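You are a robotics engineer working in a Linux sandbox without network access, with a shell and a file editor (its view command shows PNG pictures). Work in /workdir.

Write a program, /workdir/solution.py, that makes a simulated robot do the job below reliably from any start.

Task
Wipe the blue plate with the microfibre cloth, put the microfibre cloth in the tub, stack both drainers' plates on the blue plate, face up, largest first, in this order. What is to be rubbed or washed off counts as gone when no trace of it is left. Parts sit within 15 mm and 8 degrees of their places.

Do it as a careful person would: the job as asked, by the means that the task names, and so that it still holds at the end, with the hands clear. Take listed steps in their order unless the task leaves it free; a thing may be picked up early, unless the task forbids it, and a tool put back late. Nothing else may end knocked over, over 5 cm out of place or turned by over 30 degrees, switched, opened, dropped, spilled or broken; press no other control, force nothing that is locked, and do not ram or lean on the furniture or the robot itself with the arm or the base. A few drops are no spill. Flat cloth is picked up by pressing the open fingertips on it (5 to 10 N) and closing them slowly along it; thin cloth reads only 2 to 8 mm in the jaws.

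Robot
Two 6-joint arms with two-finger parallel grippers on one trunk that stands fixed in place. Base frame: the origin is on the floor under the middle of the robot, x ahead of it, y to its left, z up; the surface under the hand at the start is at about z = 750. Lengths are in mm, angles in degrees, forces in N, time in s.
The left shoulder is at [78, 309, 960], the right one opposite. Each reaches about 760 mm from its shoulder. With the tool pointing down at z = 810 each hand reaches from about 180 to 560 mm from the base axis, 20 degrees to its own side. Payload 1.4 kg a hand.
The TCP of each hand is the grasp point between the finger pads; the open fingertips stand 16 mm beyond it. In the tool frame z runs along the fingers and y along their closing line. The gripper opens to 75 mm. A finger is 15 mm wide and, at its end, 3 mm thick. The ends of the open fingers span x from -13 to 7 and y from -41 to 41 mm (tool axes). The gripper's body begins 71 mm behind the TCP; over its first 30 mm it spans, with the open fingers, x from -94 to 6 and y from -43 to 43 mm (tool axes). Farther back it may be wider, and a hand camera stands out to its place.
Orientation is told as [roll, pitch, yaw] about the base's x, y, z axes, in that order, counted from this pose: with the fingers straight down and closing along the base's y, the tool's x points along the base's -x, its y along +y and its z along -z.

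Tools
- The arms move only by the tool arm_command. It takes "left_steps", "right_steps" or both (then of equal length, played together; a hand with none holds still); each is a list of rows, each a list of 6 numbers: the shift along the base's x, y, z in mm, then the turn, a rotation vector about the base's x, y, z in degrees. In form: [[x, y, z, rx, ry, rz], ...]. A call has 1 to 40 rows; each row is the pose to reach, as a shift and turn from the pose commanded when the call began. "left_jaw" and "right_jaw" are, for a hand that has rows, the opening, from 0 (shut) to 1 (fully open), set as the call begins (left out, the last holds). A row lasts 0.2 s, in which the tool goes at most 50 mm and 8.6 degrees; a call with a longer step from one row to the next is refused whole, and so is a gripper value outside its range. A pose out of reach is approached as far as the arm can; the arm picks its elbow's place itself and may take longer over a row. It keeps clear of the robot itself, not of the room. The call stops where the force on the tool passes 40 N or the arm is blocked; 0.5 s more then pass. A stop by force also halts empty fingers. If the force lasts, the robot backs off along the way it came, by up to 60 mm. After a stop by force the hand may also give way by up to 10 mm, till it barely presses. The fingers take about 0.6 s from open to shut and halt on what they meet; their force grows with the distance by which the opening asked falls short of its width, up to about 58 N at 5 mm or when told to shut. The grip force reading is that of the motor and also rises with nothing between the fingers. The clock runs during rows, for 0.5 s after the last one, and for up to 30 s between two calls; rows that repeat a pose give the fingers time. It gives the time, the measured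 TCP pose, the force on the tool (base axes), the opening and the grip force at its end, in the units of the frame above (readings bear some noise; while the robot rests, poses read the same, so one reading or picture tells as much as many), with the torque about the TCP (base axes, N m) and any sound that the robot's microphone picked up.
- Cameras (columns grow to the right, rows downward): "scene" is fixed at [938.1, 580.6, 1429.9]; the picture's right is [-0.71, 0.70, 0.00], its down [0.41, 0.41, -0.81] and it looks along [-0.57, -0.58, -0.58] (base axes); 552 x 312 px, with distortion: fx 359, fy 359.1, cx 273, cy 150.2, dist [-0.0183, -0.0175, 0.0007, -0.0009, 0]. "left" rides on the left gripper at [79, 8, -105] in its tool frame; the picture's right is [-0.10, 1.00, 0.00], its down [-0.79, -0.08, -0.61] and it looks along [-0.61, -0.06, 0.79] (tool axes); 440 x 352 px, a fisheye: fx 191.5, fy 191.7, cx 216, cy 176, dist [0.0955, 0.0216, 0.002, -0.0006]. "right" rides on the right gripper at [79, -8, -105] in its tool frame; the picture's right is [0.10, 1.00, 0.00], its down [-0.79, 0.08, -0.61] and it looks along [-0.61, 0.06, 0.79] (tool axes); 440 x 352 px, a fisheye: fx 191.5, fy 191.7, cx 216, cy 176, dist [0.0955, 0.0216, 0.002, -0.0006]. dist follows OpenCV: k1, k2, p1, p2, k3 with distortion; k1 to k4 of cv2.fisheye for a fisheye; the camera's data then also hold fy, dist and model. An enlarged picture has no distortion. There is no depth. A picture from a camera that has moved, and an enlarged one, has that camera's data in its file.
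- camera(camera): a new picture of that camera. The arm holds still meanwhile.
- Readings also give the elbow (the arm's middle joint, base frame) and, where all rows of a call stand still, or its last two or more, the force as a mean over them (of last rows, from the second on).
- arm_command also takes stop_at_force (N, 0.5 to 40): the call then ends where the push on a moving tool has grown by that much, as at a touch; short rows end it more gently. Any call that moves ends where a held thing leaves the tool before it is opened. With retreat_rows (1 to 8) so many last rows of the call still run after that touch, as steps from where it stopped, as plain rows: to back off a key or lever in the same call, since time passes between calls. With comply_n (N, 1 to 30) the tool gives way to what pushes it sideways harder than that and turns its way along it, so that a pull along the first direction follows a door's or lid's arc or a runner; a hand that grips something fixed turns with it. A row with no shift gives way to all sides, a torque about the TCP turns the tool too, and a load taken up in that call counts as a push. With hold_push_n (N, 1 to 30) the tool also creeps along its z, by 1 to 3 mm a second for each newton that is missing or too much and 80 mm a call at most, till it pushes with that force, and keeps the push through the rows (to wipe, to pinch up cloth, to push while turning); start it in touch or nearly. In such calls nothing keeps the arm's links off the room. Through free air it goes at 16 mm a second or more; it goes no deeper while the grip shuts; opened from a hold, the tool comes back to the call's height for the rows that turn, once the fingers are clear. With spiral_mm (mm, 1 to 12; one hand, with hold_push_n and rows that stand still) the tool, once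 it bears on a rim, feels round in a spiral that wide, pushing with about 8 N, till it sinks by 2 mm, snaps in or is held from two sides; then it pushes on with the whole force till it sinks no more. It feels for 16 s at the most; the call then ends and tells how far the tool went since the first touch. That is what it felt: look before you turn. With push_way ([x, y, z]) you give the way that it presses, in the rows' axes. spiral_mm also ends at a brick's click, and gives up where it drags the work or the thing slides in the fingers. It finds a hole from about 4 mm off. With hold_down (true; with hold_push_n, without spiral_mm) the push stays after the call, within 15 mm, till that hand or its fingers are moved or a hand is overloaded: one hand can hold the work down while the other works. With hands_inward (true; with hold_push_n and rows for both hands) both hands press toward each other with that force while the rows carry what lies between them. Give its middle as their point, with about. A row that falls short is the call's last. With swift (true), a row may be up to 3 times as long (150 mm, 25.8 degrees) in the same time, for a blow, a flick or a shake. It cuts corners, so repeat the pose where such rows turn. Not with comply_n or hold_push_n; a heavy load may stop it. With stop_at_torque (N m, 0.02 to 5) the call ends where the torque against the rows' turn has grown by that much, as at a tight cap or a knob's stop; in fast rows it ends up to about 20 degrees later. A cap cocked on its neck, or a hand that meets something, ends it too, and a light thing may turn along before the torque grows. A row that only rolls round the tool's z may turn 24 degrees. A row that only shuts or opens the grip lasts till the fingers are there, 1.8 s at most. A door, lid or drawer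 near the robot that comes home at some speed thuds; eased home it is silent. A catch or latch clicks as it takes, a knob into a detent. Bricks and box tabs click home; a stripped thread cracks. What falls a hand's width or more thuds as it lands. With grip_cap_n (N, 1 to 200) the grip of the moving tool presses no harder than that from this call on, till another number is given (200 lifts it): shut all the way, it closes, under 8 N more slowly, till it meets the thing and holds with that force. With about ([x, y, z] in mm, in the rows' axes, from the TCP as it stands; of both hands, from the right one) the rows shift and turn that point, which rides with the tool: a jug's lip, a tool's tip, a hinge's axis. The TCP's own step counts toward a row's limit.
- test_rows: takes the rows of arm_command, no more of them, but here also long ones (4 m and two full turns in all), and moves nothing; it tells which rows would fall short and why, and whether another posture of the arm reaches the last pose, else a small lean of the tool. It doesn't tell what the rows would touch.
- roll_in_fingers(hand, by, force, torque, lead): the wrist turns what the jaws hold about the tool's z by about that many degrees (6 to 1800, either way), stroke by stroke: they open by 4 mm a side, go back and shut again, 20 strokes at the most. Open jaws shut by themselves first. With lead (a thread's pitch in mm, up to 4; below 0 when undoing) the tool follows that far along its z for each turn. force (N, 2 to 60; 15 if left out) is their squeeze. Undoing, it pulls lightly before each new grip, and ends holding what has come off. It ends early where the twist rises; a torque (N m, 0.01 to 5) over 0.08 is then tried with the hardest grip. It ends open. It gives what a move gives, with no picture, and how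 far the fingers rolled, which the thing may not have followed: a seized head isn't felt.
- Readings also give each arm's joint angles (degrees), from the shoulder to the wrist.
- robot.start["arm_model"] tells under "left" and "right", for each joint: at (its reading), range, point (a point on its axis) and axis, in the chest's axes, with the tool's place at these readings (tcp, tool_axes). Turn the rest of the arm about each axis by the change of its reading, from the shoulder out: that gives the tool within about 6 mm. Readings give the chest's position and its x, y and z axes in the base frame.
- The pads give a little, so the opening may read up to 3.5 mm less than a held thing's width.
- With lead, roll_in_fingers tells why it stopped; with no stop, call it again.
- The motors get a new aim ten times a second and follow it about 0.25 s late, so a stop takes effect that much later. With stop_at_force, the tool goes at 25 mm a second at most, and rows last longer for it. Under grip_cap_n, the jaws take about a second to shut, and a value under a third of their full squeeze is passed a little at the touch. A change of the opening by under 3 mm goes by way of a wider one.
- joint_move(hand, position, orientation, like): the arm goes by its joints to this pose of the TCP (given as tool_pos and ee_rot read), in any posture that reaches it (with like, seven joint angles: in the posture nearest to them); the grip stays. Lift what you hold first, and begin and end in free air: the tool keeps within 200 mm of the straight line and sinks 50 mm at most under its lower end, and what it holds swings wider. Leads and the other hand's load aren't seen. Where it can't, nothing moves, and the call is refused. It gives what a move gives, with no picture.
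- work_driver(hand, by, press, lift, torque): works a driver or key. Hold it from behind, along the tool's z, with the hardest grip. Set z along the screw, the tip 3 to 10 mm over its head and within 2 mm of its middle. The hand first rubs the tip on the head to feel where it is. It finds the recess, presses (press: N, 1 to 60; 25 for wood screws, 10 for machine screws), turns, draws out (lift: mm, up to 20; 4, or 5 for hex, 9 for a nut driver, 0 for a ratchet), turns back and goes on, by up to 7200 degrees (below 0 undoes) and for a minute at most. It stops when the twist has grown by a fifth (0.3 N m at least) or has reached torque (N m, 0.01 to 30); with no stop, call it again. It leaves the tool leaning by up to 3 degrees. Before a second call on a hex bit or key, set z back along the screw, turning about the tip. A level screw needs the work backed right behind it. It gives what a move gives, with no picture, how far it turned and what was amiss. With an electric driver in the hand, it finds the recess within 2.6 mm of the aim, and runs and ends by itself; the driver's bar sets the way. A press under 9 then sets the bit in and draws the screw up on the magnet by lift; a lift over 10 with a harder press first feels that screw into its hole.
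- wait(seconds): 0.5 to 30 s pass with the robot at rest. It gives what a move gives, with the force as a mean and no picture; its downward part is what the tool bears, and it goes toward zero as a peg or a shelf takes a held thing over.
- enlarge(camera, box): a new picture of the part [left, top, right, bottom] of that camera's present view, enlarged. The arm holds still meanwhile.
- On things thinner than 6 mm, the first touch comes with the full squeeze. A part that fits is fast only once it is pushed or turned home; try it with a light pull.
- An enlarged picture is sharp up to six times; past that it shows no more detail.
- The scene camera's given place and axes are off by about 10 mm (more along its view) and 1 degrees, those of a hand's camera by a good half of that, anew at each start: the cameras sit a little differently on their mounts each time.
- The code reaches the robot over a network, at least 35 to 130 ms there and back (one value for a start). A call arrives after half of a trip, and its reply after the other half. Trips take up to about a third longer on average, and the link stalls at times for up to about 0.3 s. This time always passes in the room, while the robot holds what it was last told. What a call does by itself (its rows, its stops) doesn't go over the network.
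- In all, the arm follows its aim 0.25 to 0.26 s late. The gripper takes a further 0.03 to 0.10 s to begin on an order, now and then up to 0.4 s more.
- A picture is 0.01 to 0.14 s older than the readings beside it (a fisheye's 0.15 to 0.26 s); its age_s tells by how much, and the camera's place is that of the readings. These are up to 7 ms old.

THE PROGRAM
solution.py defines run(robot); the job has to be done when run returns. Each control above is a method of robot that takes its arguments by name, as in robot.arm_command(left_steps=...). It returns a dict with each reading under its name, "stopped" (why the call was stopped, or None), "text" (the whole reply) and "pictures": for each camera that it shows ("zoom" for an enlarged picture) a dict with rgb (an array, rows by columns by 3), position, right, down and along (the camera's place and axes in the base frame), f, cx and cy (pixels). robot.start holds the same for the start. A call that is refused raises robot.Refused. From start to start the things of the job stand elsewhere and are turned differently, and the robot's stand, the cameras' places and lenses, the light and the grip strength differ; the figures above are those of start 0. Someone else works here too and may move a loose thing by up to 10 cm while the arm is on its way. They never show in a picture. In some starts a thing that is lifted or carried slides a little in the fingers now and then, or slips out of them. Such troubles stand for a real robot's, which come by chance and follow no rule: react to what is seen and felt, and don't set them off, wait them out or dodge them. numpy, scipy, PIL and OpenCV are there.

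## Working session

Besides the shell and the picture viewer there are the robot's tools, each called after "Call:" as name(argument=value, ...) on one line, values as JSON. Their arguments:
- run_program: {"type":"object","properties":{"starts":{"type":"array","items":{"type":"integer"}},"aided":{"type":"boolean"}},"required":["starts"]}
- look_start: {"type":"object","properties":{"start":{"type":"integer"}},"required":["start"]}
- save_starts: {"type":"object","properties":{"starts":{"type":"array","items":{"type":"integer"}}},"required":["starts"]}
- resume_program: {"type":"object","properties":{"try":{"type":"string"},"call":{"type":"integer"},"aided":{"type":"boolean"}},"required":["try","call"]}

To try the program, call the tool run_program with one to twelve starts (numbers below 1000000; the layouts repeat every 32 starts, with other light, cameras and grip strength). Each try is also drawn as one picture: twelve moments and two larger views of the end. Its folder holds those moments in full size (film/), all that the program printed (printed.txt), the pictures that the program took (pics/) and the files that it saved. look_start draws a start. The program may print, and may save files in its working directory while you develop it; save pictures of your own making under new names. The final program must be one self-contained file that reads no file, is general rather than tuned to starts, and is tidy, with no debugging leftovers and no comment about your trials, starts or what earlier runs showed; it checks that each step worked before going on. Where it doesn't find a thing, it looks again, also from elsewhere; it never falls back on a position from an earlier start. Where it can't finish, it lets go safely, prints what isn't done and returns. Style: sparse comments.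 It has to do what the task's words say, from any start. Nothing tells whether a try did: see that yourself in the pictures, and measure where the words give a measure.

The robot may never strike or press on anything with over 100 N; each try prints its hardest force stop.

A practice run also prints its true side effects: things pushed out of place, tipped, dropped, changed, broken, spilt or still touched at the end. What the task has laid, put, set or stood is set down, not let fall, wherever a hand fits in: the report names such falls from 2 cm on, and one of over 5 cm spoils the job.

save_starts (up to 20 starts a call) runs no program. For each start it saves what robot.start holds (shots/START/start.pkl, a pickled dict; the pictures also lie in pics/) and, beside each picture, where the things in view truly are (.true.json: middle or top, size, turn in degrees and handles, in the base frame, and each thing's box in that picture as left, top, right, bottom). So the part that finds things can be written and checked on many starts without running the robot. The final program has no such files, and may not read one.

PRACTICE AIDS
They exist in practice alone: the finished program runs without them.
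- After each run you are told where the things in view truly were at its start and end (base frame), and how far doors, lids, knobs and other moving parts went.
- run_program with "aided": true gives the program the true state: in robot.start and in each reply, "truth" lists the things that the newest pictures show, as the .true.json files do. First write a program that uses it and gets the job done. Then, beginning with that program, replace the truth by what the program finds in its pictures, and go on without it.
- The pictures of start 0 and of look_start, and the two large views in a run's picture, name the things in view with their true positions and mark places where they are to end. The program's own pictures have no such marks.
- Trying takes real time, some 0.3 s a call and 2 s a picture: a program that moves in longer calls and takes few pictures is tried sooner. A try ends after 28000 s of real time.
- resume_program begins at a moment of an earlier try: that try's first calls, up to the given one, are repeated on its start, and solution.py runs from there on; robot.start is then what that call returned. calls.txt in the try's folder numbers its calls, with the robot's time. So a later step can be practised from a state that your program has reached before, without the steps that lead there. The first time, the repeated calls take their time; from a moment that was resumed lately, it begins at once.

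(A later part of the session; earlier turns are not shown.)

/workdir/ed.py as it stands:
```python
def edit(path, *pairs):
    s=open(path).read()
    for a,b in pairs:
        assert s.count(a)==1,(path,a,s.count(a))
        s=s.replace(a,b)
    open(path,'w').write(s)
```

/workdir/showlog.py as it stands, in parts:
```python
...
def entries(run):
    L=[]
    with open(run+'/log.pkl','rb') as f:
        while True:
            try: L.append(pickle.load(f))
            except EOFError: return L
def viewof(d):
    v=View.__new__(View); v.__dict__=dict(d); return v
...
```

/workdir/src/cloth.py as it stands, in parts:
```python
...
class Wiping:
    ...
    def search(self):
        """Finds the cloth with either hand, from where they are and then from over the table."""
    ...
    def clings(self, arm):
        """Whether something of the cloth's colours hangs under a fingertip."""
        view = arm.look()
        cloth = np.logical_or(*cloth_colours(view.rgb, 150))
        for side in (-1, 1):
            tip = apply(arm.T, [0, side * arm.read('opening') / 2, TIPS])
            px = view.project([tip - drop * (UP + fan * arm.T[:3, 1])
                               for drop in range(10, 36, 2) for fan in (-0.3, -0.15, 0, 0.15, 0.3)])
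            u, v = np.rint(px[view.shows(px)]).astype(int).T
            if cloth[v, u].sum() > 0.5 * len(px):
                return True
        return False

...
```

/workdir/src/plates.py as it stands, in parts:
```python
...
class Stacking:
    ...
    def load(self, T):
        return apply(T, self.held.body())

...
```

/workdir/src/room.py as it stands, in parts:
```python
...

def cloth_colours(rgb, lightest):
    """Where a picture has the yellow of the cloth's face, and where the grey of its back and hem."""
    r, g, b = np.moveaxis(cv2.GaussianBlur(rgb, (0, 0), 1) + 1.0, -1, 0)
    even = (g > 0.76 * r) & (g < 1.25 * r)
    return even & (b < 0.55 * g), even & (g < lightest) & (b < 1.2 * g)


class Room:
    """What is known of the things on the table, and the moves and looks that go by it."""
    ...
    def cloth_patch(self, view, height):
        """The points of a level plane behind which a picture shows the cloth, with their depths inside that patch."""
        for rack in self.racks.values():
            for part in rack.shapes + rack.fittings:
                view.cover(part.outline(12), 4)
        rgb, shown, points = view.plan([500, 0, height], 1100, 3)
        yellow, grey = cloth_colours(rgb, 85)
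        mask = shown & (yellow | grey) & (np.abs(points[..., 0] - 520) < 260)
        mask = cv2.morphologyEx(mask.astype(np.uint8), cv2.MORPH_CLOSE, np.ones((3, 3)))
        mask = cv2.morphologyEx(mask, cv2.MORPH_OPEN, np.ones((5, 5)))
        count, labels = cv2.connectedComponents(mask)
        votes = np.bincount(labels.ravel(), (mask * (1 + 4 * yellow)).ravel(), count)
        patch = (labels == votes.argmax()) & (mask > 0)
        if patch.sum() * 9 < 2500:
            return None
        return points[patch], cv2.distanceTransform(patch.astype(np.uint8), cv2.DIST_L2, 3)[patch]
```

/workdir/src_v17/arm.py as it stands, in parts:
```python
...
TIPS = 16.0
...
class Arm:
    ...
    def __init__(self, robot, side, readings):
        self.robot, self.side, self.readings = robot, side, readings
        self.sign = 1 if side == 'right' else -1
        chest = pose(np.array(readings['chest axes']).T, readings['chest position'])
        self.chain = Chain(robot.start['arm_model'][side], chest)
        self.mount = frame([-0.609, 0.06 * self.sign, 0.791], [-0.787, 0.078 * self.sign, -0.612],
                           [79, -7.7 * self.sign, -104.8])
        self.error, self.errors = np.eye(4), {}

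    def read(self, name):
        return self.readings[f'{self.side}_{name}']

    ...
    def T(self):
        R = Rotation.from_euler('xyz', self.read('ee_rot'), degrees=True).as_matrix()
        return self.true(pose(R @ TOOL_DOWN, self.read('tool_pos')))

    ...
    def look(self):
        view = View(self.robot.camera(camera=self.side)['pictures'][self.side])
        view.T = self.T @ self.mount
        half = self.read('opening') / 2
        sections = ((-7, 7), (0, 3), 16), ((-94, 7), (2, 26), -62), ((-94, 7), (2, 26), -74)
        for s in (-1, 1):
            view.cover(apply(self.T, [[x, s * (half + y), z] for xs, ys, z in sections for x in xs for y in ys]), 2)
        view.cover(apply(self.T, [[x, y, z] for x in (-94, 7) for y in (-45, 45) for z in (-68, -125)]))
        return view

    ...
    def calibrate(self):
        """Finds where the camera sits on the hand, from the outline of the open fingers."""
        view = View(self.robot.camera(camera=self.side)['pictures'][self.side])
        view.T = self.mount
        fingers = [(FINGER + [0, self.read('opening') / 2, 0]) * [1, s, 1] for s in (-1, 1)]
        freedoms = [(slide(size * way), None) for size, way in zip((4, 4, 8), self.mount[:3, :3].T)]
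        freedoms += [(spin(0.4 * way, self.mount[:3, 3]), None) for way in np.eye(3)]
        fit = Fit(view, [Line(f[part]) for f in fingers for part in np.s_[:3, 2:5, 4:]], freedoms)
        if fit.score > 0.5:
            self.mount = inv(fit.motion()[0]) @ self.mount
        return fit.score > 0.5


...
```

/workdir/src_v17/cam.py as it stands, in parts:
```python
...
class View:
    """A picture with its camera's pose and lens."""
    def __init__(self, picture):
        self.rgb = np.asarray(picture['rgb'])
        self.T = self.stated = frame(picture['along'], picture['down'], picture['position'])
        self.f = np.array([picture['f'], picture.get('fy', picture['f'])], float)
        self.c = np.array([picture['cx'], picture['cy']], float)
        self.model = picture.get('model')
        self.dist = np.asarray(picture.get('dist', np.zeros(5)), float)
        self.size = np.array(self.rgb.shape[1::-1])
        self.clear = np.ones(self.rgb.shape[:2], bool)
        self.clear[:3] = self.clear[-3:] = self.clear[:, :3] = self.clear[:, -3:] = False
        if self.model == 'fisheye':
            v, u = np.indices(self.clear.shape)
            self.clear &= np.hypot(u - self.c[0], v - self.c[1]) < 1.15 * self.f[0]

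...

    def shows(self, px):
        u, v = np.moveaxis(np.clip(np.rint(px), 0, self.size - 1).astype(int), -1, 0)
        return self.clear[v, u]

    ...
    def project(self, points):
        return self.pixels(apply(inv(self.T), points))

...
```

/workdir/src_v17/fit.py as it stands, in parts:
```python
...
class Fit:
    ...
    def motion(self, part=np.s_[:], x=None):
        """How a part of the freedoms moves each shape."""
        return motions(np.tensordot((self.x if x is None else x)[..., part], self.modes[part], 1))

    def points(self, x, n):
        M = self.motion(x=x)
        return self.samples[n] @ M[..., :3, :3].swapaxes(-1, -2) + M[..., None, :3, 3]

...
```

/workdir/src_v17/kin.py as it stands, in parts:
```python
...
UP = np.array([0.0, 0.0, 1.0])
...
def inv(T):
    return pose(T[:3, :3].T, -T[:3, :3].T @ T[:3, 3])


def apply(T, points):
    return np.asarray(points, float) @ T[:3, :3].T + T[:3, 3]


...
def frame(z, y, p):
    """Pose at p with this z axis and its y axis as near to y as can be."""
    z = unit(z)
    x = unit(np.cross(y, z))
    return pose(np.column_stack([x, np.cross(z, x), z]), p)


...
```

```bash
cd /workdir; cat src/plates.py; cat src/fit.py
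```

```text
# ---------------------------------------------------------------- the plates

RELEASE = 22.0
# how steeply the fingers point down as they offer a plate, and as they slip out from under it without dragging it
PITCH, STEEP = 35.0, 56.0


def grasp(arm, plate, outward, wire):
    """The tool pose that holds a plate's wall where `outward` meets its rim, with the tips above the wire behind it."""
    slope = np.radians(plate.kind.slope)
    wall = outward * np.cos(slope) + plate.normal * np.sin(slope)
    rim = plate.centre + plate.kind.radius * outward
    depth = np.clip(rim[2] - wire.corners[:, 2].max() - 7, 9, plate.kind.grip)
    return frame(-wall, arm.sign * plate.normal, rim - wall * (depth - TIPS))


def wobble(plate, k, shift, tilt):
    """Freedoms of a plate that lies on another, as shape number k."""
    return ([(slide(size * way), k) for size, way in zip((shift, shift, 0.3 * shift), np.eye(3))]
            + [(spin(tilt * way, plate.centre), k) for way in np.eye(3)[:2]])


def headroom(points, plates):
    """How far the points are above the faces of the plates under them."""
    gaps = [points[:, 2].min() - TABLE]
    for plate in plates:
        height = (points - plate.centre) @ plate.normal
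        inward = plate.kind.radius - np.linalg.norm(np.cross(points - plate.centre, plate.normal), axis=1)
        gaps.extend((height + inward * np.tan(np.radians(plate.kind.slope)))[inward > -3])
    return min(gaps)


def lower_finger(arm, T):
    """Points along the outside of the finger under a plate, once it has opened, from its tip on."""
    runs = np.arange(0, 66, 3.0)
    sides = -arm.sign * (RELEASE / 2 + np.interp(runs, (0, 25, 69), (2.7, 8.2, 24)))
    return apply(T, np.column_stack([0 * runs, sides, TIPS - runs]))


def steepened(arm, T):
    R = T[:3, :3] @ rot([arm.sign * max(0, STEEP - np.degrees(np.arcsin(-T[2, 2]))), 0, 0])
    return pose(R, lower_finger(arm, T)[0] - lower_finger(arm, pose(R, np.zeros(3)))[0])


class Stacking:
    """Moves the plates from the drainers onto the blue plate."""

    def __init__(self, room):
        self.room = room
        self.arm = room.arms[0]
        # the plate in the hand (in the tool's frame), as it stood in its slot, and its way out of there
        self.held = self.slot = self.way_out = None
        self.unsettled = False
        # counts from the moment that a plate is let go till it is seen to lie well
        self.nudges = None
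        self.askew = []

    @property
    def due(self):
        plates = [plate for rack in self.room.racks.values() for plate in rack.shapes]
        if self.held is not None or self.nudges is not None:
            plates.append(self.slot)
        return [f'stack the {plate.kind.name}' for plate in sorted(plates, key=lambda plate: -plate.kind.radius)]

    def load(self, T):
        return apply(T, self.held.body())

    def in_hand(self):
        return frame(self.held.normal, -self.held.centre, self.held.centre)

    def sight_rack(self, arm, doubt):
        rack = self.room.racks[arm]
        own = []
        for k, plate in enumerate(rack.shapes):
            level, up = plate.slopes()
            foot = plate.centre - plate.kind.radius * up
            twists = [slide(3 * level), spin(1.5 * up, plate.centre), spin(level, foot)]
            if k == 0 and self.unsettled:
                twists = [4 * twist for twist in twists] + [slide(4 * up), slide(6 * plate.normal)]
            own += [(doubt * twist, k) for twist in twists]
        self.room.find(arm, rack, doubt=doubt, stray=3 * doubt, own=own, needed=0)

    def rack_grasp(self, arm):
        rack = self.room.racks[arm]
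        plate, wire = rack.shapes[0], rack.fittings[-len(rack.shapes)]
        level, up = plate.slopes()
        options = []
        for angle in range(0, 45, 5):
            T = grasp(arm, plate, up * np.cos(np.radians(angle)) - level * np.sin(np.radians(angle)), wire)
            options.append((abs(angle - plate.kind.radius / 6) / 2, [T, backed(T, 45)]))
        return self.room.choose(arm, options, [plate], enough=15)[0]

    def lookout(self, arm):
        """A pose above and before the next plate, from which its rim is in view."""
        front = unit(self.room.racks[arm].shapes[0].normal * LEVEL)
        T = shifted(backed(self.rack_grasp(arm), 80), 60 * front)
        views = [(turn / 2, [T @ turned([0, -turn, 0])]) for turn in range(0, 40, 5)]
        return self.room.choose(arm, views)[0]

    def pick(self, arm):
        room, rack = self.room, self.room.racks[arm]
        kind = rack.shapes[0].kind
        arm.expect(rack)
        for _ in range(3):
            room.travel(arm, self.lookout(arm), jaw=22, grip_cap_n=200)
            self.sight_rack(arm, 1.0)
            if arm.near(self.lookout(arm), 45):
                break
        T = backed(self.rack_grasp(arm), kind.grip + 18)
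        arm.follow([shifted(T, 10 * UP), T], speed=25)
        self.sight_rack(arm, 0.4)
        T = self.rack_grasp(arm)
        if not arm.near(backed(T, kind.grip + 18), 35):
            raise Trouble(f'the {kind.name} is not under the hand')
        path, self.unsettled = self.lift_path(arm, T), True
        arm.follow([backed(T, kind.grip + 6)], speed=15)
        arm.settle(backed(T, kind.grip + 6))
        arm.follow([T], speed=12)
        arm.settle(T, 2.5)
        if not 1 < arm.grip(0, 4) < 6.5:
            arm.grip(22)
            raise Trouble(f'the {kind.name} was not gripped')
        self.slot = rack.shapes.pop(0)
        self.held, self.unsettled = self.slot.at(inv(T)), False
        self.way_out = [P @ self.in_hand() for P in [T] + path]
        arm.follow(path, speed=25, turn=5)

    def lift_path(self, arm, T):
        """The poses that draw the next plate up out of its slot, till it is clear of those before it."""
        plate, *others = self.room.racks[arm].shapes
        level, up = plate.slopes()
        tops = [other.centre[2] + other.kind.radius * up[2] for other in others]
        rise = (max(tops + [TABLE + 45]) - TABLE + 35) / up[2]
        options = []
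        for turn in range(0, 50, 5):
            for ahead in (0, 25, 50):
                path = []
                for t in np.linspace(0, 1, 7):
                    R = rot(np.cross(level, up) * turn * t)
                    centre = plate.centre + up * (20 + (rise - 20) * t) + level * ahead * t + 2 * plate.normal
                    path.append(pose(R, centre - R @ plate.centre) @ T)
                options.append((turn / 2 + ahead / 25, path))
        return self.room.choose(arm, options, [plate])

    def check_grip(self, arm):
        """A plate that has left the fingers is looked for next on the stack, if it was over it, or else in its slot."""
        if arm.read('opening') > 0.8:
            return
        stack, plate = self.room.stack, self.held.at(arm.T)
        if plate.normal[2] > 0.7 and np.linalg.norm((plate.centre - stack.middle) * LEVEL) < BLUE.radius:
            stack.shapes.append(self.resting())
            self.nudges = 0
        else:
            self.room.racks[arm].shapes.insert(0, self.slot)
            self.unsettled = True
        self.held = None
        raise Trouble(f'the {plate.kind.name} slipped out of the fingers')

    def sight_held(self, arm, doubt):
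        """Measures how the plate sits in the fingers, in a new picture, which it gives."""
        self.check_grip(arm)
        T, view = arm.T, arm.look()
        (x, y, z), point = T[:3, :3].T, T[:3, 3]
        for scale, good in ((doubt, 0.6), (3.0, 0.5)):
            firm = min(scale, 1)
            freedoms = [spin(4 * firm * x, point), spin(7 * scale * y, point), spin(3 * firm * z, point),
                        slide(3 * scale * z), slide(2 * scale * x), slide(1.2 * firm * y)]
            fit = Fit(view, [self.held.at(T)], [(twist, None) for twist in freedoms])
            if fit.score > good:
                self.held = self.held.at(inv(T) @ fit.motion()[0] @ T)
                break
        return view

    def sight_stack(self, arm, doubt):
        """Sights the held plate and the stack behind it in one picture."""
        view, stack = self.sight_held(arm, 0.4 + 0.3 * doubt), self.room.stack
        own = wobble(stack.shapes[-1], -1, 1.5, 0.4) if len(stack.shapes) > 1 else []
        self.room.find(arm, stack, self.load, doubt=doubt, stray=3 * doubt, own=own, view=view,
                       screens=[self.held.at(arm.T)])

    def seat(self, kind, under):
        """Where a plate belongs on another: in its middle, but drawn toward the middle of the whole stack."""
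        inward = (self.room.stack.middle - under.centre) * LEVEL
        inward *= min(1, (2 + 0.3 * (under.kind.radius - kind.radius)) / (np.linalg.norm(inward) + 1e-6))
        return Plate(kind, under.centre + inward + (under.kind.floor - under.kind.height + kind.height) * UP, UP)

    def resting(self):
        return self.seat(self.held.kind, self.room.stack.shapes[-1])

    def offered(self, bearing, tilt, height=None):
        """The tool pose that holds the plate at its resting place with its far edge tilted down, or so high over it.

        It is held out by as much as the finger under it draws it back afterwards.
        """
        kind, under = self.held.kind, self.room.stack.shapes[-1].kind
        point = self.resting().centre + (13 if kind is under is SAMBAL else 2.5) * heading(bearing)
        if height is not None:
            point += (height + kind.radius * np.sin(np.radians(tilt))) * UP
        return frame(UP, -heading(bearing), point) @ turned([tilt, 0, 0]) @ inv(self.in_hand())

    def approach(self, arm):
        """The bearing and the least tilt with which the arm can set the plate down."""
        options, ways = [], {}
        for tilt in PITCH - self.held.kind.slope + np.arange(0, 22, 3):
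            dip = self.held.kind.radius * np.sin(np.radians(tilt))
            for bearing in range(-30, 91, 5):
                T = self.offered(bearing * arm.sign, tilt)
                poses = [shifted(T, -0.4 * dip * UP), shifted(T, 90 * UP), backed(steepened(arm, T), 30)]
                options.append((1.2 * tilt + abs(bearing - 35) / 20, poses))
                ways[id(poses)] = bearing * arm.sign, tilt
        return ways[id(self.room.choose(arm, options, self.room.stack.shapes, enough=22))]

    def place(self, arm):
        room, stack, kind = self.room, self.room.stack, self.held.kind
        self.sight_held(arm, 1.0)
        arm.expect(stack)
        for _ in range(3):
            bearing, tilt = self.approach(arm)
            room.travel(arm, self.offered(bearing, tilt, 70), self.load, speed=28, turn=5.5)
            self.sight_stack(arm, 1.0)
            if arm.near(self.offered(bearing, tilt, 70), 45):
                break
        arm.follow([self.offered(bearing, tilt, 28)], speed=15)
        self.sight_stack(arm, 0.4)
        if not arm.near(self.offered(bearing, tilt, 28), 35):
            raise Trouble(f'the {kind.name} is not over the stack')
        T, dip = self.offered(bearing, tilt), kind.radius * np.sin(np.radians(tilt))
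        T = shifted(T, max(1 - headroom(lower_finger(arm, T), stack.shapes), 0.85 * dip - 2) * UP)
        arm.follow([shifted(T, 11 * UP)], speed=12)
        arm.follow([T], speed=8)
        self.release(arm, T)

    def release(self, arm, T):
        """With the plate's far edge resting, lets its near edge down on the lower finger and slips out from under."""
        stack = self.room.stack
        T, back, path, rise = steepened(arm, T), -unit(T[:3, 2] * LEVEL), [], -np.inf
        for run in (3, 11, 19, 27, 35):
            rise = max(rise + 2, 2 - headroom(lower_finger(arm, shifted(T, run * back)), stack.shapes))
            path.append(shifted(T, run * back + rise * UP))
        arm.grip(RELEASE, 2)
        stack.shapes.append(self.resting())
        self.held, self.nudges = None, 0
        arm.follow(path, speed=8, turn=4)
        arm.follow([shifted(backed(arm.T, 15), 55 * UP)], speed=25)

    def misfit(self, arm):
        """The way from where the top plate lies to where it belongs."""
        stack = self.room.stack
        own = wobble(stack.shapes[-1], -1, 7, 2)
        if len(stack.shapes) > 2:
            own += wobble(stack.shapes[-2], -2, 1.5, 0.4)
        self.room.find(arm, stack, doubt=0.8, own=own, good=0.8, needed=-1)
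        under, top = stack.shapes[-2:]
        return (self.seat(top.kind, under).centre - top.centre) * LEVEL

    def touch(self, arm, way):
        """The tool pose with the fingertips in the top plate's well, on the side to which it has to go."""
        top = self.room.stack.shapes[-1]
        point = top.centre - (top.kind.height - top.kind.floor) * top.normal + 0.2 * top.kind.radius * unit(way)
        return backed(pose(self.room.stance(arm, point + TIPS * UP, 15)[:3, :3], point), TIPS)

    def nudge(self, arm, way):
        """Sets the shut fingertips in the top plate's well and slides the plate home."""
        self.room.travel(arm, shifted(self.touch(arm, way), 45 * UP), jaw=0)
        way = self.misfit(arm)
        T = shifted(self.touch(arm, way), 8 * UP)
        arm.follow([T], speed=12)
        arm.settle(T, 2.5)
        goal = arm.T[:3, 3] + way
        arm.follow([shifted(arm.T, -22 * UP)], speed=8)
        for _ in range(3):
            way = (goal - arm.T[:3, 3]) * LEVEL
            if np.linalg.norm(way) > 2:
                arm.follow([shifted(arm.T, way)], speed=6)
        arm.follow([shifted(arm.T, 70 * UP)], speed=20)

    def centre(self, arm):
        """Checks how the top plate lies, and puts it right."""
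        way = self.misfit(arm)
        while np.linalg.norm(way) > 7.5 and self.nudges < 3:
            self.nudges += 1
            self.nudge(arm, way)
            way = self.misfit(arm)
        if np.linalg.norm(way) > 20:
            self.askew.append(self.slot.kind.name)
        self.nudges = None

    def step(self):
        """Does what is due next. Of two plates of one size, the hand that is at work takes its own first."""
        room = self.room
        if self.held is not None:
            self.place(self.arm)
        elif self.nudges is not None:
            self.centre(self.arm)
        else:
            self.arm = max((arm for arm in (self.arm, room.other(self.arm)) if room.racks[arm].shapes),
                           key=lambda arm: room.racks[arm].shapes[0].kind.radius)
            room.park(room.other(self.arm))
            self.pick(self.arm)

    def let_go(self):
        """Puts a plate that is still held back in its slot. The fingers open only once it is down."""
        room, arm = self.room, self.arm
        if self.held is None:
            return
        arm.expect(room.racks[arm])
        *way, home = [P @ inv(self.in_hand()) for P in self.way_out[::-1]]
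        room.travel(arm, way[0], self.load, speed=28, turn=5.5)
        for back in (8, 16, 0):
            with suppress(Trouble):
                arm.follow([shifted(T, -back * self.slot.normal) for T in way] + [home], speed=12, turn=4)
            if arm.near(home, 25):
                arm.grip(22)
                room.racks[arm].shapes.insert(0, self.slot)
                self.held = None
                return room.withdraw()
            arm.follow(way[:1], speed=25)
        raise Trouble(f'the {self.held.kind.name} can be set down nowhere')


# ---------------------------------------------------------------- fitting outlines to a picture

class Edges:
    """The thin colour edges of a picture, with their directions."""
    BINS = 12

    def __init__(self, rgb):
        root = np.sqrt(cv2.GaussianBlur(rgb.astype(np.float32), (0, 0), 0.9) + 12)
        grey = root.mean(2, keepdims=True)
        tones = np.concatenate([grey, 1.6 * (root - grey)], 2)
        gx, gy = (cv2.Sobel(tones, cv2.CV_32F, *d, ksize=3, scale=0.125) for d in ((1, 0), (0, 1)))
        a, b, c = (gx * gx).sum(2), (gx * gy).sum(2), (gy * gy).sum(2)
        power = np.sqrt(np.hypot(a - c, 2 * b))
        angle = 0.5 * np.arctan2(2 * b, a - c)
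        v, u = np.indices(power.shape, dtype=np.float32)
        nx, ny = np.cos(angle), np.sin(angle)
        ahead, behind = (cv2.remap(power, u + s * nx, v + s * ny, cv2.INTER_LINEAR) for s in (1, -1))
        peak = (power >= ahead) & (power > behind) & (power > max(0.13, 2.5 * np.median(power)))
        step = (0.5 * (behind - ahead) / np.minimum(ahead + behind - 2 * power, -1e-6))[peak]
        self.normals = np.column_stack([nx[peak], ny[peak]])
        self.points = np.column_stack([u[peak], v[peak]]) + self.normals * step[:, None]
        self.tree = cKDTree(self.key(self.points, self.normals))
        self.distance = np.empty((self.BINS,) + power.shape, np.float32)
        for k in range(self.BINS):
            alike = peak & (np.abs(np.cos(angle - k * np.pi / self.BINS)) > np.cos(np.radians(17)))
            self.distance[k] = cv2.distanceTransform((~alike).astype(np.uint8), cv2.DIST_L2, 3)

    @staticmethod
    def key(points, normals):
        x, y = normals.T
        return np.column_stack([points, 4 * (x * x - y * y), 8 * x * y])


def spin(axis, about=(0, 0, 0)):
    """The twist of a turn by the rotation vector `axis` (degrees) about a point."""
    w = np.radians(np.asarray(axis, float))
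    return np.r_[w, np.cross(about, w)]


def slide(shift):
    return np.r_[0.0, 0.0, 0.0, shift]


def motions(twists):
    """The rigid motions of an array of twists."""
    w, v = twists[..., :3], twists[..., 3:]
    M = np.zeros(twists.shape[:-1] + (4, 4))
    M[..., :3, :3] = Rotation.from_rotvec(w.reshape(-1, 3)).as_matrix().reshape(w.shape + (3,))
    M[..., :3, 3] = v + np.cross(w, v + np.cross(w, v) / 3) / 2
    M[..., 3, 3] = 1
    return M


class Fit:
    """Lays the shapes' outlines on a picture's edges.

    A freedom is a twist of one standard deviation and the shape that it moves (None for all).
    """

    def __init__(self, view, shapes, freedoms, screens=(), tries=3000):
        self.view, self.shapes, self.screens = view, list(shapes), list(screens)
        self.samples = {n: np.array([shape.outline(n) for shape in shapes]) for n in (36, 120)}
        self.modes = np.zeros((len(freedoms), len(shapes), 6))
        for mode, (twist, which) in zip(self.modes, freedoms):
            mode[slice(None) if which is None else which] = twist
        self.score, self.x, self.found = max(map(self.refine, self.search(tries)), key=lambda result: result[0])

    def motion(self, part=np.s_[:], x=None):
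        """How a part of the freedoms moves each shape."""
        return motions(np.tensordot((self.x if x is None else x)[..., part], self.modes[part], 1))

    def points(self, x, n):
        M = self.motion(x=x)
        return self.samples[n] @ M[..., :3, :3].swapaxes(-1, -2) + M[..., None, :3, 3]

    def pixels(self, x, n):
        """Pixels along the outlines, and the outlines' normals there."""
        px = self.view.project(self.points(x, n))
        return px, unit(np.gradient(px, axis=-2)[..., ::-1] * [1, -1] + 1e-9)

    def visible(self, x, n):
        points = self.points(x, n)
        shapes = [shape.at(M) for shape, M in zip(self.shapes, self.motion(x=x))]
        shown = self.view.shows(self.view.project(points))
        for k in range(len(shapes)):
            for other in shapes[:k] + shapes[k + 1:] + self.screens:
                shown[k] &= ~other.hides(self.view.T[:3, 3], points[k])
        return shown

    def match(self, x, shown, blur):
        px, normals = (a[..., shown, :] for a in self.pixels(x, 36))
        u, v = np.moveaxis(np.clip(np.rint(px), 0, self.view.size - 1).astype(int), -1, 0)
        k = np.rint(np.arctan2(normals[..., 1], normals[..., 0]) * Edges.BINS / np.pi).astype(int)
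        near = 1 / (1 + (self.view.edges.distance[k % Edges.BINS, v, u] / blur) ** 2)
        return np.where(self.view.clear[v, u], near, 0.25).mean(-1)

    def search(self, tries):
        """Several good guesses, by annealed random search."""
        rng = np.random.default_rng(1)
        m = len(self.modes)
        shown = self.visible(np.zeros(m), 36)
        if shown.sum() < 6:
            shown[:] = True
        x = rng.normal(size=(tries, m))
        x[0] = 0
        px = self.pixels(np.vstack([np.zeros(m), 0.01 * np.eye(m)]), 36)[0][:, shown]
        J = (px[1:] - px[0]).reshape(m, -1) * 100 / np.sqrt(shown.sum())
        stiffness, ways = np.linalg.eigh(J @ J.T)
        for blur, count in ((7, 120), (5, 80), (3.5, 50), (2.5, 30), (1.8, 8)):
            score = np.concatenate([self.match(part, shown, blur) for part in np.array_split(x, len(x) // 1000 + 1)])
            best, rest = [], x[np.argsort(0.004 * (x * x).sum(1) - score)[:1500]]
            while len(rest) and len(best) < count:
                best.append(rest[0])
                rest = rest[np.linalg.norm((rest - rest[0]) @ J, axis=1) > 0.9 * blur]
            spread = ways / np.sqrt(4 + np.abs(stiffness) / (0.55 * blur) ** 2)
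            x = np.repeat(best, 1500 // len(best), 0)
            x = np.vstack([best, x + rng.normal(size=x.shape) @ spread.T])
        return best + [np.zeros(m)]

    def refine(self, x):
        """Least squares from a guess. Gives the score, the unknowns, and each outline's share that lies on edges."""
        m, edges = len(x), self.view.edges
        for gate in (4, 3, 2, 1.5, 1.2, 1, 1):
            shown = self.visible(x, 120)
            if shown.sum() < 8:
                return 0.0, x, np.zeros(len(shown))
            px, normals = self.pixels(x + np.vstack([np.zeros(m), 0.01 * np.eye(m)]), 120)
            px, normals = px[:, shown], normals[0, shown]
            off, near = edges.tree.query(Edges.key(px[0], normals))
            error = ((edges.points[near] - px[0]) * normals).sum(1)
            weight = 1 / (1 + (off / (1.5 * gate)) ** 4) / (1 + (error / gate) ** 2)
            J = ((px[1:] - px[0]) * normals).sum(2) * 100
            JW = J * weight / (3 * gate) ** 2
            x = x + np.linalg.solve(JW @ J.T + np.eye(m), JW @ error - x)
        hits = np.zeros(shown.shape)
        hits[shown] = 1 / (1 + (off / 2) ** 4)
        return hits.sum() / (shown.sum() + 12) - 0.004 * x @ x, x, hits.sum(1) / (shown.sum(1) + 4)
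```

```bash
cd /workdir; cat x4.py; echo ----; cat x5.py; echo ----; cat showlog.py | head -40; ls -d runs/02[0-9]* runs/03*; grep -h "cling" runs/034_*/trace.txt | head -40
```

```text
_cl = Wiping.clings
def _cl2(self, arm):
    r = _cl(self, arm); v = _ST['view']
    tips = [apply(arm.T, [0, s * arm.read('opening') / 2, TIPS]) for s in (-1, 1)]
    pts = [np.array([t - d * (UP + f * arm.T[:3, 1]) for d in range(10, 36, 2) for f in (-0.3, -0.15, 0, 0.15, 0.3)]) for t in tips]
    c = np.logical_or(*cloth_colours(v.rgb, 150)); sh = []
    for p in pts:
        px = v.project(p); u, w = np.rint(px[v.shows(px)]).astype(int).T; sh.append('%.2f/%.2f' % (c[w, u].sum() / len(px), len(u) / len(px)))
    _say('cling#%d' % len(_LOG), arm.side, r, sh); _keep('cling %s %s' % (r, sh), v, [p[::3] for p in pts]); return r
Wiping.clings = _cl2
----
_work = work
def work(room, job):
    if isinstance(job, Stacking):
        job.step(); job.step(); job.step()
    else: _work(room, job)
----
import sys,pickle,numpy as np,cv2
from dev import *
def entries(run):
    L=[]
    with open(run+'/log.pkl','rb') as f:
        while True:
            try: L.append(pickle.load(f))
            except EOFError: return L
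def viewof(d):
    v=View.__new__(View); v.__dict__=dict(d); return v
def render(e,scale,mask=False):
    name,d,sets=e; v=viewof(d); im=v.rgb.copy()
    if mask: im[~v.clear]=im[~v.clear]//2+np.array([40,0,0],np.uint8)
    k=scale*440/im.shape[1]; im=cv2.resize(im,None,fx=k,fy=k,interpolation=cv2.INTER_CUBIC)
    for ps,c in list(zip(sets,((255,255,255),(0,255,255))))[:1]:
        for p in ps:
            for u,w in v.project(p):
                if abs(u)<5000 and abs(w)<5000: cv2.circle(im,(int((u+.5)*k),int((w+.5)*k)),1,(255,0,0),-1)
    return im
if __name__=='__main__':
    scale=float(sys.argv[1]); ims=[];lab=[]
    for a in sys.argv[2:]:
        run,sel=a.split(':',1); L=entries('runs/'+run)
        for k in np.atleast_1d(eval(f'np.arange(len(L))[{sel}]')):
            ims.append(render(L[k],scale)); lab.append(f'{run} {k} {L[k][0]}')
    sheet(ims,'pics/a.png',min(len(ims),int(1800/(440*scale))),lab)
runs/020_start55
runs/021_start55
runs/022_start55
runs/023_start55
runs/024_start55
runs/025_start55
runs/026_start55
runs/027_start55
runs/028_start55
runs/029_start55
runs/030_start55
runs/031_start55
runs/032_start55
runs/033_start55
runs/034_start44
runs/034_start53
runs/034_start55
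runs/034_start57
runs/034_start59
runs/034_start60
 124.7 c88   > clings right
 124.7 c89    < clings False
 124.7 c89   cling#43 right False ['0.05/0.94', '0.08/0.94']
 156.9 c107  > clings left
 156.9 c108   < clings False
 156.9 c108  cling#49 left False ['0.08/1.00', '0.11/1.00']
  72.7 c38   > clings right
  72.7 c39    < clings False
  72.7 c39   cling#16 right False ['0.06/1.00', '0.15/1.00']
 103.7 c57   > clings left
 103.7 c58    < clings True
 103.7 c58   cling#22 left True ['0.57/1.00', '0.08/1.00']
  72.8 c38   > clings right
  72.8 c39    < clings False
  72.8 c39   cling#16 right False ['0.03/0.95', '0.00/0.95']
 105.1 c57   > clings left
 105.1 c58    < clings False
 105.1 c58   cling#22 left False ['0.09/0.98', '0.11/0.97']
  69.0 c38   > clings right
  69.0 c39    < clings False
  69.0 c39   cling#16 right False ['0.29/0.92', '0.00/0.95']
 102.2 c59   > clings left
 102.2 c60    < clings False
 102.2 c60   cling#23 left False ['0.17/0.98', '0.00/0.95']
 132.7 c80   > clings left
 132.7 c81    < clings False
 132.7 c81   cling#35 left False ['0.08/1.00', '0.08/0.98']
  74.5 c40   > clings right
  74.5 c41    < clings False
  74.5 c41   cling#17 right False ['0.23/0.95', '0.09/0.97']
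 107.3 c59   > clings left
 107.3 c60    < clings False
 107.3 c60   cling#23 left False ['0.25/1.00', '0.00/1.00']
  71.8 c38   > clings right
  71.8 c39    < clings False
  71.8 c39   cling#16 right False ['0.03/0.98', '0.12/0.98']
 105.2 c57   > clings left
 105.2 c58    < clings True
 105.2 c58   cling#22 left True ['0.72/1.00', '0.28/1.00']
```

```bash
cd /workdir; cp -r src src_v18; cat > /tmp/e.py <<'E'
from ed import edit
edit('src/cam.py',
("""        self.size = np.array(self.rgb.shape[1::-1])
""","""        self.size = np.array(self.rgb.shape[1::-1])
        self.balance = np.ones(3)
"""),
("""    def shows(self, px):
""","""    def white_balance(self):
        \"\"\"The gains of red, green and blue that make the palest part of the picture white.\"\"\"
        colours = cv2.GaussianBlur(self.rgb, (0, 0), 1.5).reshape(-1, 3) + 1.0
        pallor = colours.min(1)
        white = colours[pallor >= np.percentile(pallor, 97)].mean(0)
        return white.mean() / white

    def shows(self, px):
"""))
edit('src/arm.py',
("""        self.error, self.errors = np.eye(4), {}
""","""        self.balance = np.ones(3)
        self.error, self.errors = np.eye(4), {}
"""),
("""        view.T = self.T @ self.mount
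        half""","""        view.T, view.balance = self.T @ self.mount, self.balance
        half"""),
("""        \"\"\"Finds where the camera sits on the hand, from the outline of the open fingers.\"\"\"
        view = View(self.robot.camera(camera=self.side)['pictures'][self.side])
        view.T = self.mount
""","""        \"\"\"Finds the camera's colour cast, and from the outline of the open fingers, where it sits on the hand.\"\"\"
        view = View(self.robot.camera(camera=self.side)['pictures'][self.side])
        view.T, self.balance = self.mount, view.white_balance()
"""),
("""            self.mount = inv(fit.motion()[0]) @ self.mount
        return fit.score > 0.5
""","""            self.mount = inv(fit.motion()[0]) @ self.mount
"""))
edit('src/room.py',
("""def cloth_colours(rgb, lightest):
    \"\"\"Where a picture has the yellow of the cloth's face, and where the grey of its back and hem.\"\"\"
    r, g, b = np.moveaxis(cv2.GaussianBlur(rgb, (0, 0), 1) + 1.0, -1, 0)
    even = (g > 0.76 * r) & (g < 1.25 * r)
    return even & (b < 0.55 * g), even & (g < lightest) & (b < 1.2 * g)
""","""def cloth_colours(rgb, lightest):
    \"\"\"Where a picture has the yellow of the cloth's face or the grey of its back, and where that yellow is vivid.\"\"\"
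    r, g, b = np.moveaxis(cv2.GaussianBlur(rgb, (0, 0), 1) + 1.0, -1, 0)
    cloth = (g > 0.78 * r) & (g < 1.25 * r) & (b < np.where(g < lightest, 1.45, 0.5) * g)
    return cloth, cloth & (b < 0.4 * g) & (g > 45)
"""),
("""        yellow, grey = cloth_colours(rgb, 85)
        mask = shown & (yellow | grey) & (np.abs(points[..., 0] - 520) < 260)
""","""        cloth, vivid = cloth_colours(rgb * view.balance, 85)
        mask = shown & cloth & (np.abs(points[..., 0] - 520) < 260)
"""),
("""        votes = np.bincount(labels.ravel(), (mask * (1 + 4 * yellow)).ravel(), count)
        patch = (labels == votes.argmax()) & (mask > 0)
        if patch.sum() * 9 < 2500:
            return None
        return points[patch], cv2.distanceTransform(patch.astype(np.uint8), cv2.DIST_L2, 3)[patch]
""","""        depth = cv2.distanceTransform(mask, cv2.DIST_L2, 3)
        votes = np.bincount(labels.ravel(), (depth * (1 + 4 * vivid)).ravel(), count)
        patch = labels == votes.argmax()
        return (points[patch], depth[patch]) if votes.max() > 7000 else None
"""))
edit('src/cloth.py',
("""        cloth = np.logical_or(*cloth_colours(view.rgb, 150))
""","""        cloth = cloth_colours(view.rgb * view.balance, 150)[0]
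"""))
E
python3 -c "import sys; sys.path.insert(0,'/workdir'); exec(open('/tmp/e.py').read())"; grep -n "calibrate" src/*.py dev.py; cat dev.py | head -20; ./build.sh final
for r in runs/02[0-3]_start55; do echo $r; ls $r | head -20; ls $r/pics | tail -5; done
```

```text
src/arm.py:125:    def calibrate(self):
src/e3.py:31:    for a in arms.values(): print('calib',a.calibrate(),a.mount[:3,3])
src/e4.py:13:    arm=arms['right']; arm.calibrate()
src/e5.py:10:        arm.follow([G]); ok=arm.calibrate(); v=arm.look(); out[s]=(v.__dict__,ok,arm.T,arm.mount)
src/room.py:180:            arm.calibrate()
import pickle,sys,json,glob,time,os
import numpy as np
from PIL import Image, ImageDraw
np.set_printoptions(precision=1,suppress=True,linewidth=170)
PARTS=os.environ.get('PARTS','kin cam fit things arm').split()
for _p in PARTS: exec(compile(open(f'/workdir/src/{_p}.py').read(),_p,'exec'),globals())
def start(s): return pickle.load(open(f'/workdir/shots/{s}/start.pkl','rb'))
def chains(d):
    chest=pose(np.array(d['chest axes']).T,d['chest position'])
    return {s:Chain(d['arm_model'][s],chest) for s in ('left','right')}
def truth(s):
    T={}
    for c in ('scene','left','right'):
        for t in json.load(open(f'/workdir/shots/{s}/pics/000_{c}.true.json'))['things']:
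            T[(t['name'],tuple(t.get('centre',t.get('top'))))]=t
    return list(T.values())
def tool_of(d,side):
    return pose(Rotation.from_euler('xyz',d[side+'_ee_rot'],degrees=True).as_matrix()@TOOL_DOWN,d[side+'_tool_pos'])
def true_rims(tr):
    out=[]
1401 ../solution.py
runs/020_start55
calls.txt
film
film.png
pics
printed.txt
solution.py
061_right.png
062_zoom.json
062_zoom.png
063_zoom.json
063_zoom.png
runs/021_start55
calls.txt
film
film.png
pics
printed.txt
solution.py
069_right.png
073_right.json
073_right.png
074_zoom.json
074_zoom.png
runs/022_start55
calls.txt
film
film.png
pics
printed.txt
solution.py
064_right.png
066_right.json
066_right.png
067_zoom.json
067_zoom.png
runs/023_start55
calls.txt
film
film.png
log.pkl
pics
printed.txt
solution.py
trace.txt
054_left.png
056_right.json
056_right.png
059_right.json
059_right.png
```

```bash
cd /workdir; cat > cast5.py <<'E'
import os,re
os.environ['PARTS']='kin cam fit things arm room cloth'
from showlog import *
np.set_printoptions(precision=2,suppress=True)
class R: racks={}
cache={};out=[]
for d,k,side,o,n,t in pickle.load(open('cast2.pkl','rb')):
    if d not in cache: cache={d:entries('runs/'+d)}
    L=cache[d]; e=L[k]; v=viewof(e[1]); v.balance=viewof(L[side][1]).white_balance()
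    h=np.reshape(e[2][0],(-1,3))[0,2] if e[2] and len(e[2][0]) else 778
    r=Room.cloth_patch(R,v,h)
    c=np.full(2,np.nan) if r is None else np.average(r[0],0,r[1])[:2]
    out.append(np.linalg.norm(c-t))
    if r is None or np.linalg.norm(c-t)>45 or not np.linalg.norm(c-o[3])<25: print(d,k,side,c.round(),'old',o[3].round(),'true',t)
print(np.nanpercentile(out,[50,90,100]))
for d in sorted(glob.glob('runs/034_*')+glob.glob('runs/02[3-9]_*')+glob.glob('runs/03[0-3]_*')):
    try: L=entries(d)
    except Exception: continue
    tr=open(d+'/trace.txt').read()
    for k,e in enumerate(L):
        if not e[0].startswith('cling'): continue
        m=re.search(rf'cling#{k} (\w+)',tr); side=int(m[1]=='right') if m else 1
        v=viewof(e[1]); bal=viewof(L[side][1]).white_balance() if L[0][0].startswith('survey') else np.ones(3)
        res=[]
        for light in (150,110,85):
            c=cloth_colours(v.rgb*bal,light)[0]; sh=[]
            for p in e[2][0]:
                px=v.project(p); u,w=np.rint(px[v.shows(px)]).astype(int).T; sh.append(round(c[w,u].sum()/len(px),2))
            res.append(sh)
        print(d,k,e[0],np.array(res).tolist())
E
python3 cast5.py; grep -n "" runs/023_start55/trace.txt | head -40
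```

```text
013_start27 7 1 [ 572. -323.] old [ 573. -324.] true [ 627. -321.]
016_start44 7 1 [ 565. -213.] old [ 528. -196.] true [nan nan]
017_start10 12 1 [ 609. -227.] old [ 609. -227.] true [ 628. -277.]
034_start44 7 1 [ 563. -213.] old [ 516. -208.] true [ 577. -221.]
034_start44 11 1 [ 571. -227.] old [ 522. -207.] true [ 577. -221.]
034_start44 12 1 [ 563. -225.] old [ 514. -221.] true [ 577. -221.]
034_start44 16 1 [ 570. -227.] old [ 605. -218.] true [ 577. -221.]
034_start44 17 1 [ 573. -229.] old [ 534. -237.] true [ 577. -221.]
034_start44 18 1 [ 568. -232.] old [ 516. -223.] true [ 577. -221.]
034_start44 19 1 [ 568. -232.] old [589. 354.] true [ 577. -221.]
034_start44 22 0 [nan nan] old [759. 391.] true [ 577. -221.]
034_start44 23 0 [nan nan] old [758. 384.] true [ 577. -221.]
034_start44 24 0 [ 541. -219.] old [602. 361.] true [ 577. -221.]
034_start44 27 0 [nan nan] old [753. 404.] true [ 577. -221.]
034_start44 28 0 [nan nan] old [756. 394.] true [ 577. -221.]
034_start44 29 0 [nan nan] old [606. 363.] true [ 577. -221.]
034_start44 32 0 [nan nan] old [755. 388.] true [ 577. -221.]
034_start44 33 0 [nan nan] old [755. 381.] true [ 577. -221.]
034_start44 38 1 [ 572. -231.] old [ 527. -233.] true [ 577. -221.]
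034_start59 7 1 [ 572. -317.] old [ 572. -317.] true [ 627. -321.]
[15.27 25.67 55.17]
runs/034_start44 43 cling False ['0.05/0.94', '0.08/0.94'] [[0.18, 0.09], [0.18, 0.09], [0.18, 0.09]]
runs/034_start44 49 cling False ['0.08/1.00', '0.11/1.00'] [[0.09, 0.09], [0.0, 0.09], [0.0, 0.09]]
runs/034_start53 16 cling False ['0.06/1.00', '0.15/1.00'] [[0.14, 0.09], [0.14, 0.09], [0.14, 0.09]]
runs/034_start53 22 cling True ['0.57/1.00', '0.08/1.00'] [[0.5, 0.05], [0.41, 0.05], [0.18, 0.05]]
runs/034_start55 16 cling False ['0.03/0.95', '0.00/0.95'] [[0.05, 0.0], [0.05, 0.0], [0.05, 0.0]]
runs/034_start55 22 cling False ['0.09/0.98', '0.11/0.97'] [[0.18, 0.14], [0.14, 0.14], [0.0, 0.14]]
runs/034_start57 16 cling False ['0.29/0.92', '0.00/0.95'] [[0.36, 0.0], [0.36, 0.0], [0.36, 0.0]]
runs/034_start57 23 cling False ['0.17/0.98', '0.00/0.95'] [[0.09, 0.0], [0.09, 0.0], [0.0, 0.0]]
runs/034_start57 35 cling False ['0.08/1.00', '0.08/0.98'] [[0.05, 0.09], [0.0, 0.09], [0.0, 0.09]]
runs/034_start59 17 cling False ['0.23/0.95', '0.09/0.97'] [[0.32, 0.09], [0.32, 0.09], [0.32, 0.09]]
runs/034_start59 23 cling False ['0.25/1.00', '0.00/1.00'] [[0.32, 0.0], [0.18, 0.0], [0.05, 0.0]]
runs/034_start60 16 cling False ['0.03/0.98', '0.12/0.98'] [[0.05, 0.09], [0.05, 0.09], [0.05, 0.09]]
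runs/034_start60 22 cling True ['0.72/1.00', '0.28/1.00'] [[0.59, 0.18], [0.45, 0.18], [0.32, 0.18]]
1:  72.0 c0   fit#0  0.84 [0.8 0.7 0.9 0.9 0.9 0.9] x [ 1.2 -0.4 -1.1 -0.9 -0.3  0.7] 
2:  72.0 c1   fit#1  0.79 [0.8] x [-1.4  0.2  0.1  0.1 -0.  -0.1  0.  -0.   0. ] 
3:  75.3 c2   r n8   [428. -42. 923.] lag [ 3.  4. 17.] op 75.0 F [ 7.  5. -1.] T:cloth [427.0, -47.0, 805.0] top 918.0 blue [440.0, -40.0] 
4:  75.3 c2   > pull_off
5:  75.3 c2    > clings right
6:  75.3 c3     < clings True
7:  77.7 c4    r n8 jaw20  [ 439.  -36. 1053.] lag [ 1. -4. -3.] op 19.6 F [4. 3. 3.] T:cloth [444.0, -21.0, 877.0] top 1047.0 blue [440.0, -40.0] 
8:  77.7 c4    > clings right
9:  77.7 c5     < clings True
10:  80.7 c6    l n11 jaw75  [397.  18. 964.] lag [-5. -3. -7.] op 75.0 F [0. 2. 5.] T:cloth [448.0, -20.0, 877.0] top 1047.0 blue [440.0, -40.0] 
11:  82.9 c7    l n8   [453. -42. 929.] lag [ 3. -1.  5.] op 75.0 F [-2.  4.  1.] T:cloth [448.0, -25.0, 877.0] top 1047.0 blue [440.0, -40.0] 
12:  89.2 c8    l n4 jaw0  [454. -42. 930.] lag [-1.  0. -1.] op 6.9 F [-3.  3.  1.] T:cloth [438.0, -34.0, 880.0] top 1047.0 blue [440.0, -40.0] 
13:  91.6 c9    r n9   [ 409.  -66. 1098.] lag [-11.  -3.  26.] op 19.6 F [ 9.  7. -5.] T:cloth [443.0, -57.0, 918.0] top 1089.0 blue [440.0, -40.0] 
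14:  93.9 c10   r n8   [ 315. -213. 1064.] lag [-35. -37. -44.] op 20.7 F [13. 15. -2.] T:cloth [379.0, -110.0, 940.0] top 1060.0 blue [440.0, -40.0] 
15:  93.9 c10   < pull_off True
16:  93.9 c10   < stance lean 15 bearing 9
17:  95.8 c11  l n16   [ 458. -155. 1009.] lag [112. 358. -69.] op 7.1 F [ 1. -3.  1.] T:cloth [437.0, -144.0, 971.0] top 1078.0 blue [440.0, -40.0] stopped in row 7 (left hand): the arm was blocked; the commanded pose is now the measured one
18:  95.8 c11  > withdraw
19:  95.8 c11   < stance lean 15 bearing 9
20:  98.6 c12  l n16   [ 479. -114. 1030.] lag [ 91. 317. -90.] op 7.1 F [-2. -0.  1.] T:cloth [458.0, -105.0, 1002.0] top 1099.0 blue [440.0, -40.0] stopped in row 11 (left hand): the arm was blocked; the commanded pose is now the measured one
21:  98.6 c12  > withdraw
22:  98.6 c12   < stance lean 15 bearing 9
23: 101.4 c13  l n14   [ 485.  -64. 1033.] lag [ 85. 267. -93.] op 7.3 F [-7.  1. -1.] T:cloth [467.0, -61.0, 1013.0] top 1097.0 blue [440.0, -40.0] stopped in row 11 (left hand): the arm was blocked; the commanded pose is now the measured one
24: 101.4 c13  > withdraw
25: 101.4 c13   < stance lean 15 bearing 9
26: 104.3 c14  l n12   [ 488.  -28. 1029.] lag [ 83. 231. -89.] op 7.3 F [-10.   2.  -3.] T:cloth [469.0, -26.0, 1011.0] top 1090.0 blue [440.0, -40.0] stopped in row 11 (left hand): the arm was blocked; the commanded pose is now the measured one
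27: 104.3 c14  > withdraw
28: 104.3 c14   < stance lean 15 bearing 9
29: 107.4 c15  l n11   [ 486.    4. 1017.] lag [ 84. 199. -77.] op 7.3 F [ 0. -4.  2.] T:cloth [467.0, 5.0, 1001.0] top 1077.0 blue [440.0, -40.0] stopped in row 11 (left hand): the arm was blocked; the commanded pose is now the measured one
30: 107.4 c15  > withdraw
31: 107.4 c15   < stance lean 15 bearing 9
32: 110.4 c16  l n10   [ 497.   20. 1006.] lag [ 73. 183. -66.] op 7.2 F [-12.   4.  -4.] T:cloth [478.0, 20.0, 991.0] top 1065.0 blue [440.0, -40.0] stopped in row 10 (left hand): the arm was blocked; the commanded pose is now the measured one
33: 110.4 c16  > withdraw
34: 110.4 c16   < stance lean 15 bearing 9
35: 113.7 c17  l n10   [506.  43. 996.] lag [ 64. 160. -56.] op 7.3 F [-6. -2. -1.] T:cloth [485.0, 41.0, 983.0] top 1055.0 blue [440.0, -40.0] stopped in row 10 (left hand): the arm was blocked; the commanded pose is now the measured one
36: 113.7 c17  > withdraw
37: 113.7 c17  > let_go
38: 117.0 c18   l n11   [422.  -1. 945.] lag [-21. -10.  -5.] op 7.2 F [-10.   9.  -2.] T:cloth [414.0, -16.0, 942.0] top 1041.0 blue [440.0, -40.0] 
39: 117.8 c19   l n8   [422.  -2. 945.] lag [   8.  -36. -118.] op 7.2 F [-5.  4.  0.] T:cloth [414.0, -16.0, 942.0] top 1041.0 blue [440.0, -40.0]  left hand out of reach, approached as far as the arm can: row 1 (row 1: the arm would meet the other arm; short by 9.0 mm and 1.0 degrees)
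40: 117.8 c19   > lay left 
```

```bash
cd /workdir; cat > cast6.py <<'E'
import os,re
os.environ['PARTS']='kin cam fit things arm room cloth'
from showlog import *
np.set_printoptions(precision=2,suppress=True)
L=entries('runs/023_start55'); mount=frame([-0.609, 0.06, 0.791], [-0.787, 0.078, -0.612],[79, -7.7, -104.8])
print(sorted(os.listdir('runs/023_start55/pics')))
print(open('runs/023_start55/calls.txt').read()[:100])
E
python3 cast6.py; grep -n "camera" runs/023_start55/calls.txt | tail -12; cat runs/023_start55/pics/056_right.json
```

```text
['053_left.json', '053_left.png', '054_left.json', '054_left.png', '056_right.json', '056_right.png', '059_right.json', '059_right.png']
1 2.4 s arm_command
2 2.5 s camera
3 4.6 s arm_command
4 4.8 s camera
5 5.3 s camera
6 5.6 s camera

13:13 11.3 s camera
14:14 11.6 s camera
16:16 14.2 s camera
18:18 16.6 s camera
26:26 33.7 s camera
34:34 65.1 s camera
35:35 65.4 s camera
38:38 68.0 s camera
41:41 72.2 s camera
42:42 72.8 s camera
44:44 75.4 s camera
46:46 77.8 s camera
{"position": [356.7, -105.0, 1013.7], "right": [-0.6767, 0.7361, -0.0156], "down": [0.4953, 0.4707, 0.7302], "along": [0.5448, 0.4864, -0.6831], "f": 191.5, "cx": 216.0, "cy": 176.0, "fy": 191.7, "dist": [0.0955, 0.0216, 0.002, -0.0006], "model": "fisheye", "age_s": 0.229}
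```

```bash
cd /workdir; cat > cast6.py <<'E'
import os,re
os.environ['PARTS']='kin cam fit things arm room cloth'
from showlog import *
np.set_printoptions(precision=2,suppress=True)
mount=frame([-0.609, 0.06, 0.791], [-0.787, 0.078, -0.612],[79, -7.7, -104.8])
L=entries('runs/034_start55'); bal=viewof(L[1][1]).white_balance(); print(bal)
M=viewof(L[1][1]).T
ims=[]
for name,op in (('056',75),('059',19.6)):
    p=json.load(open(f'runs/023_start55/pics/{name}_right.json')); p['rgb']=np.array(Image.open(f'runs/023_start55/pics/{name}_right.png').convert('RGB'))
    v=View(p); T=v.T@inv(mount); im=v.rgb.copy()
    for light in (150,110,85):
        c=cloth_colours(v.rgb*bal,light)[0]; sh=[]
        for s in (-1,1):
            tip=apply(T,[0,s*op/2,TIPS]); px=v.project([tip-d*(UP+f*T[:3,1]) for d in range(10,36,2) for f in (-0.3,-0.15,0,0.15,0.3)])
            u,w=np.rint(px[v.shows(px)]).astype(int).T; sh.append(round(c[w,u].sum()/len(px),2)); im[w,u]=(255,0,0)
        print(name,light,sh)
    ims.append(im)
Image.fromarray(np.hstack(ims)).resize((1760,704)).save('pics/a.png')
E
python3 cast6.py
```

```text
[0.97 0.99 1.04]
056 150 [np.float64(0.0), np.float64(0.92)]
056 110 [np.float64(0.0), np.float64(0.92)]
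056 85 [np.float64(0.0), np.float64(0.92)]
059 150 [np.float64(0.78), np.float64(1.0)]
059 110 [np.float64(0.78), np.float64(1.0)]
059 85 [np.float64(0.78), np.float64(1.0)]
```

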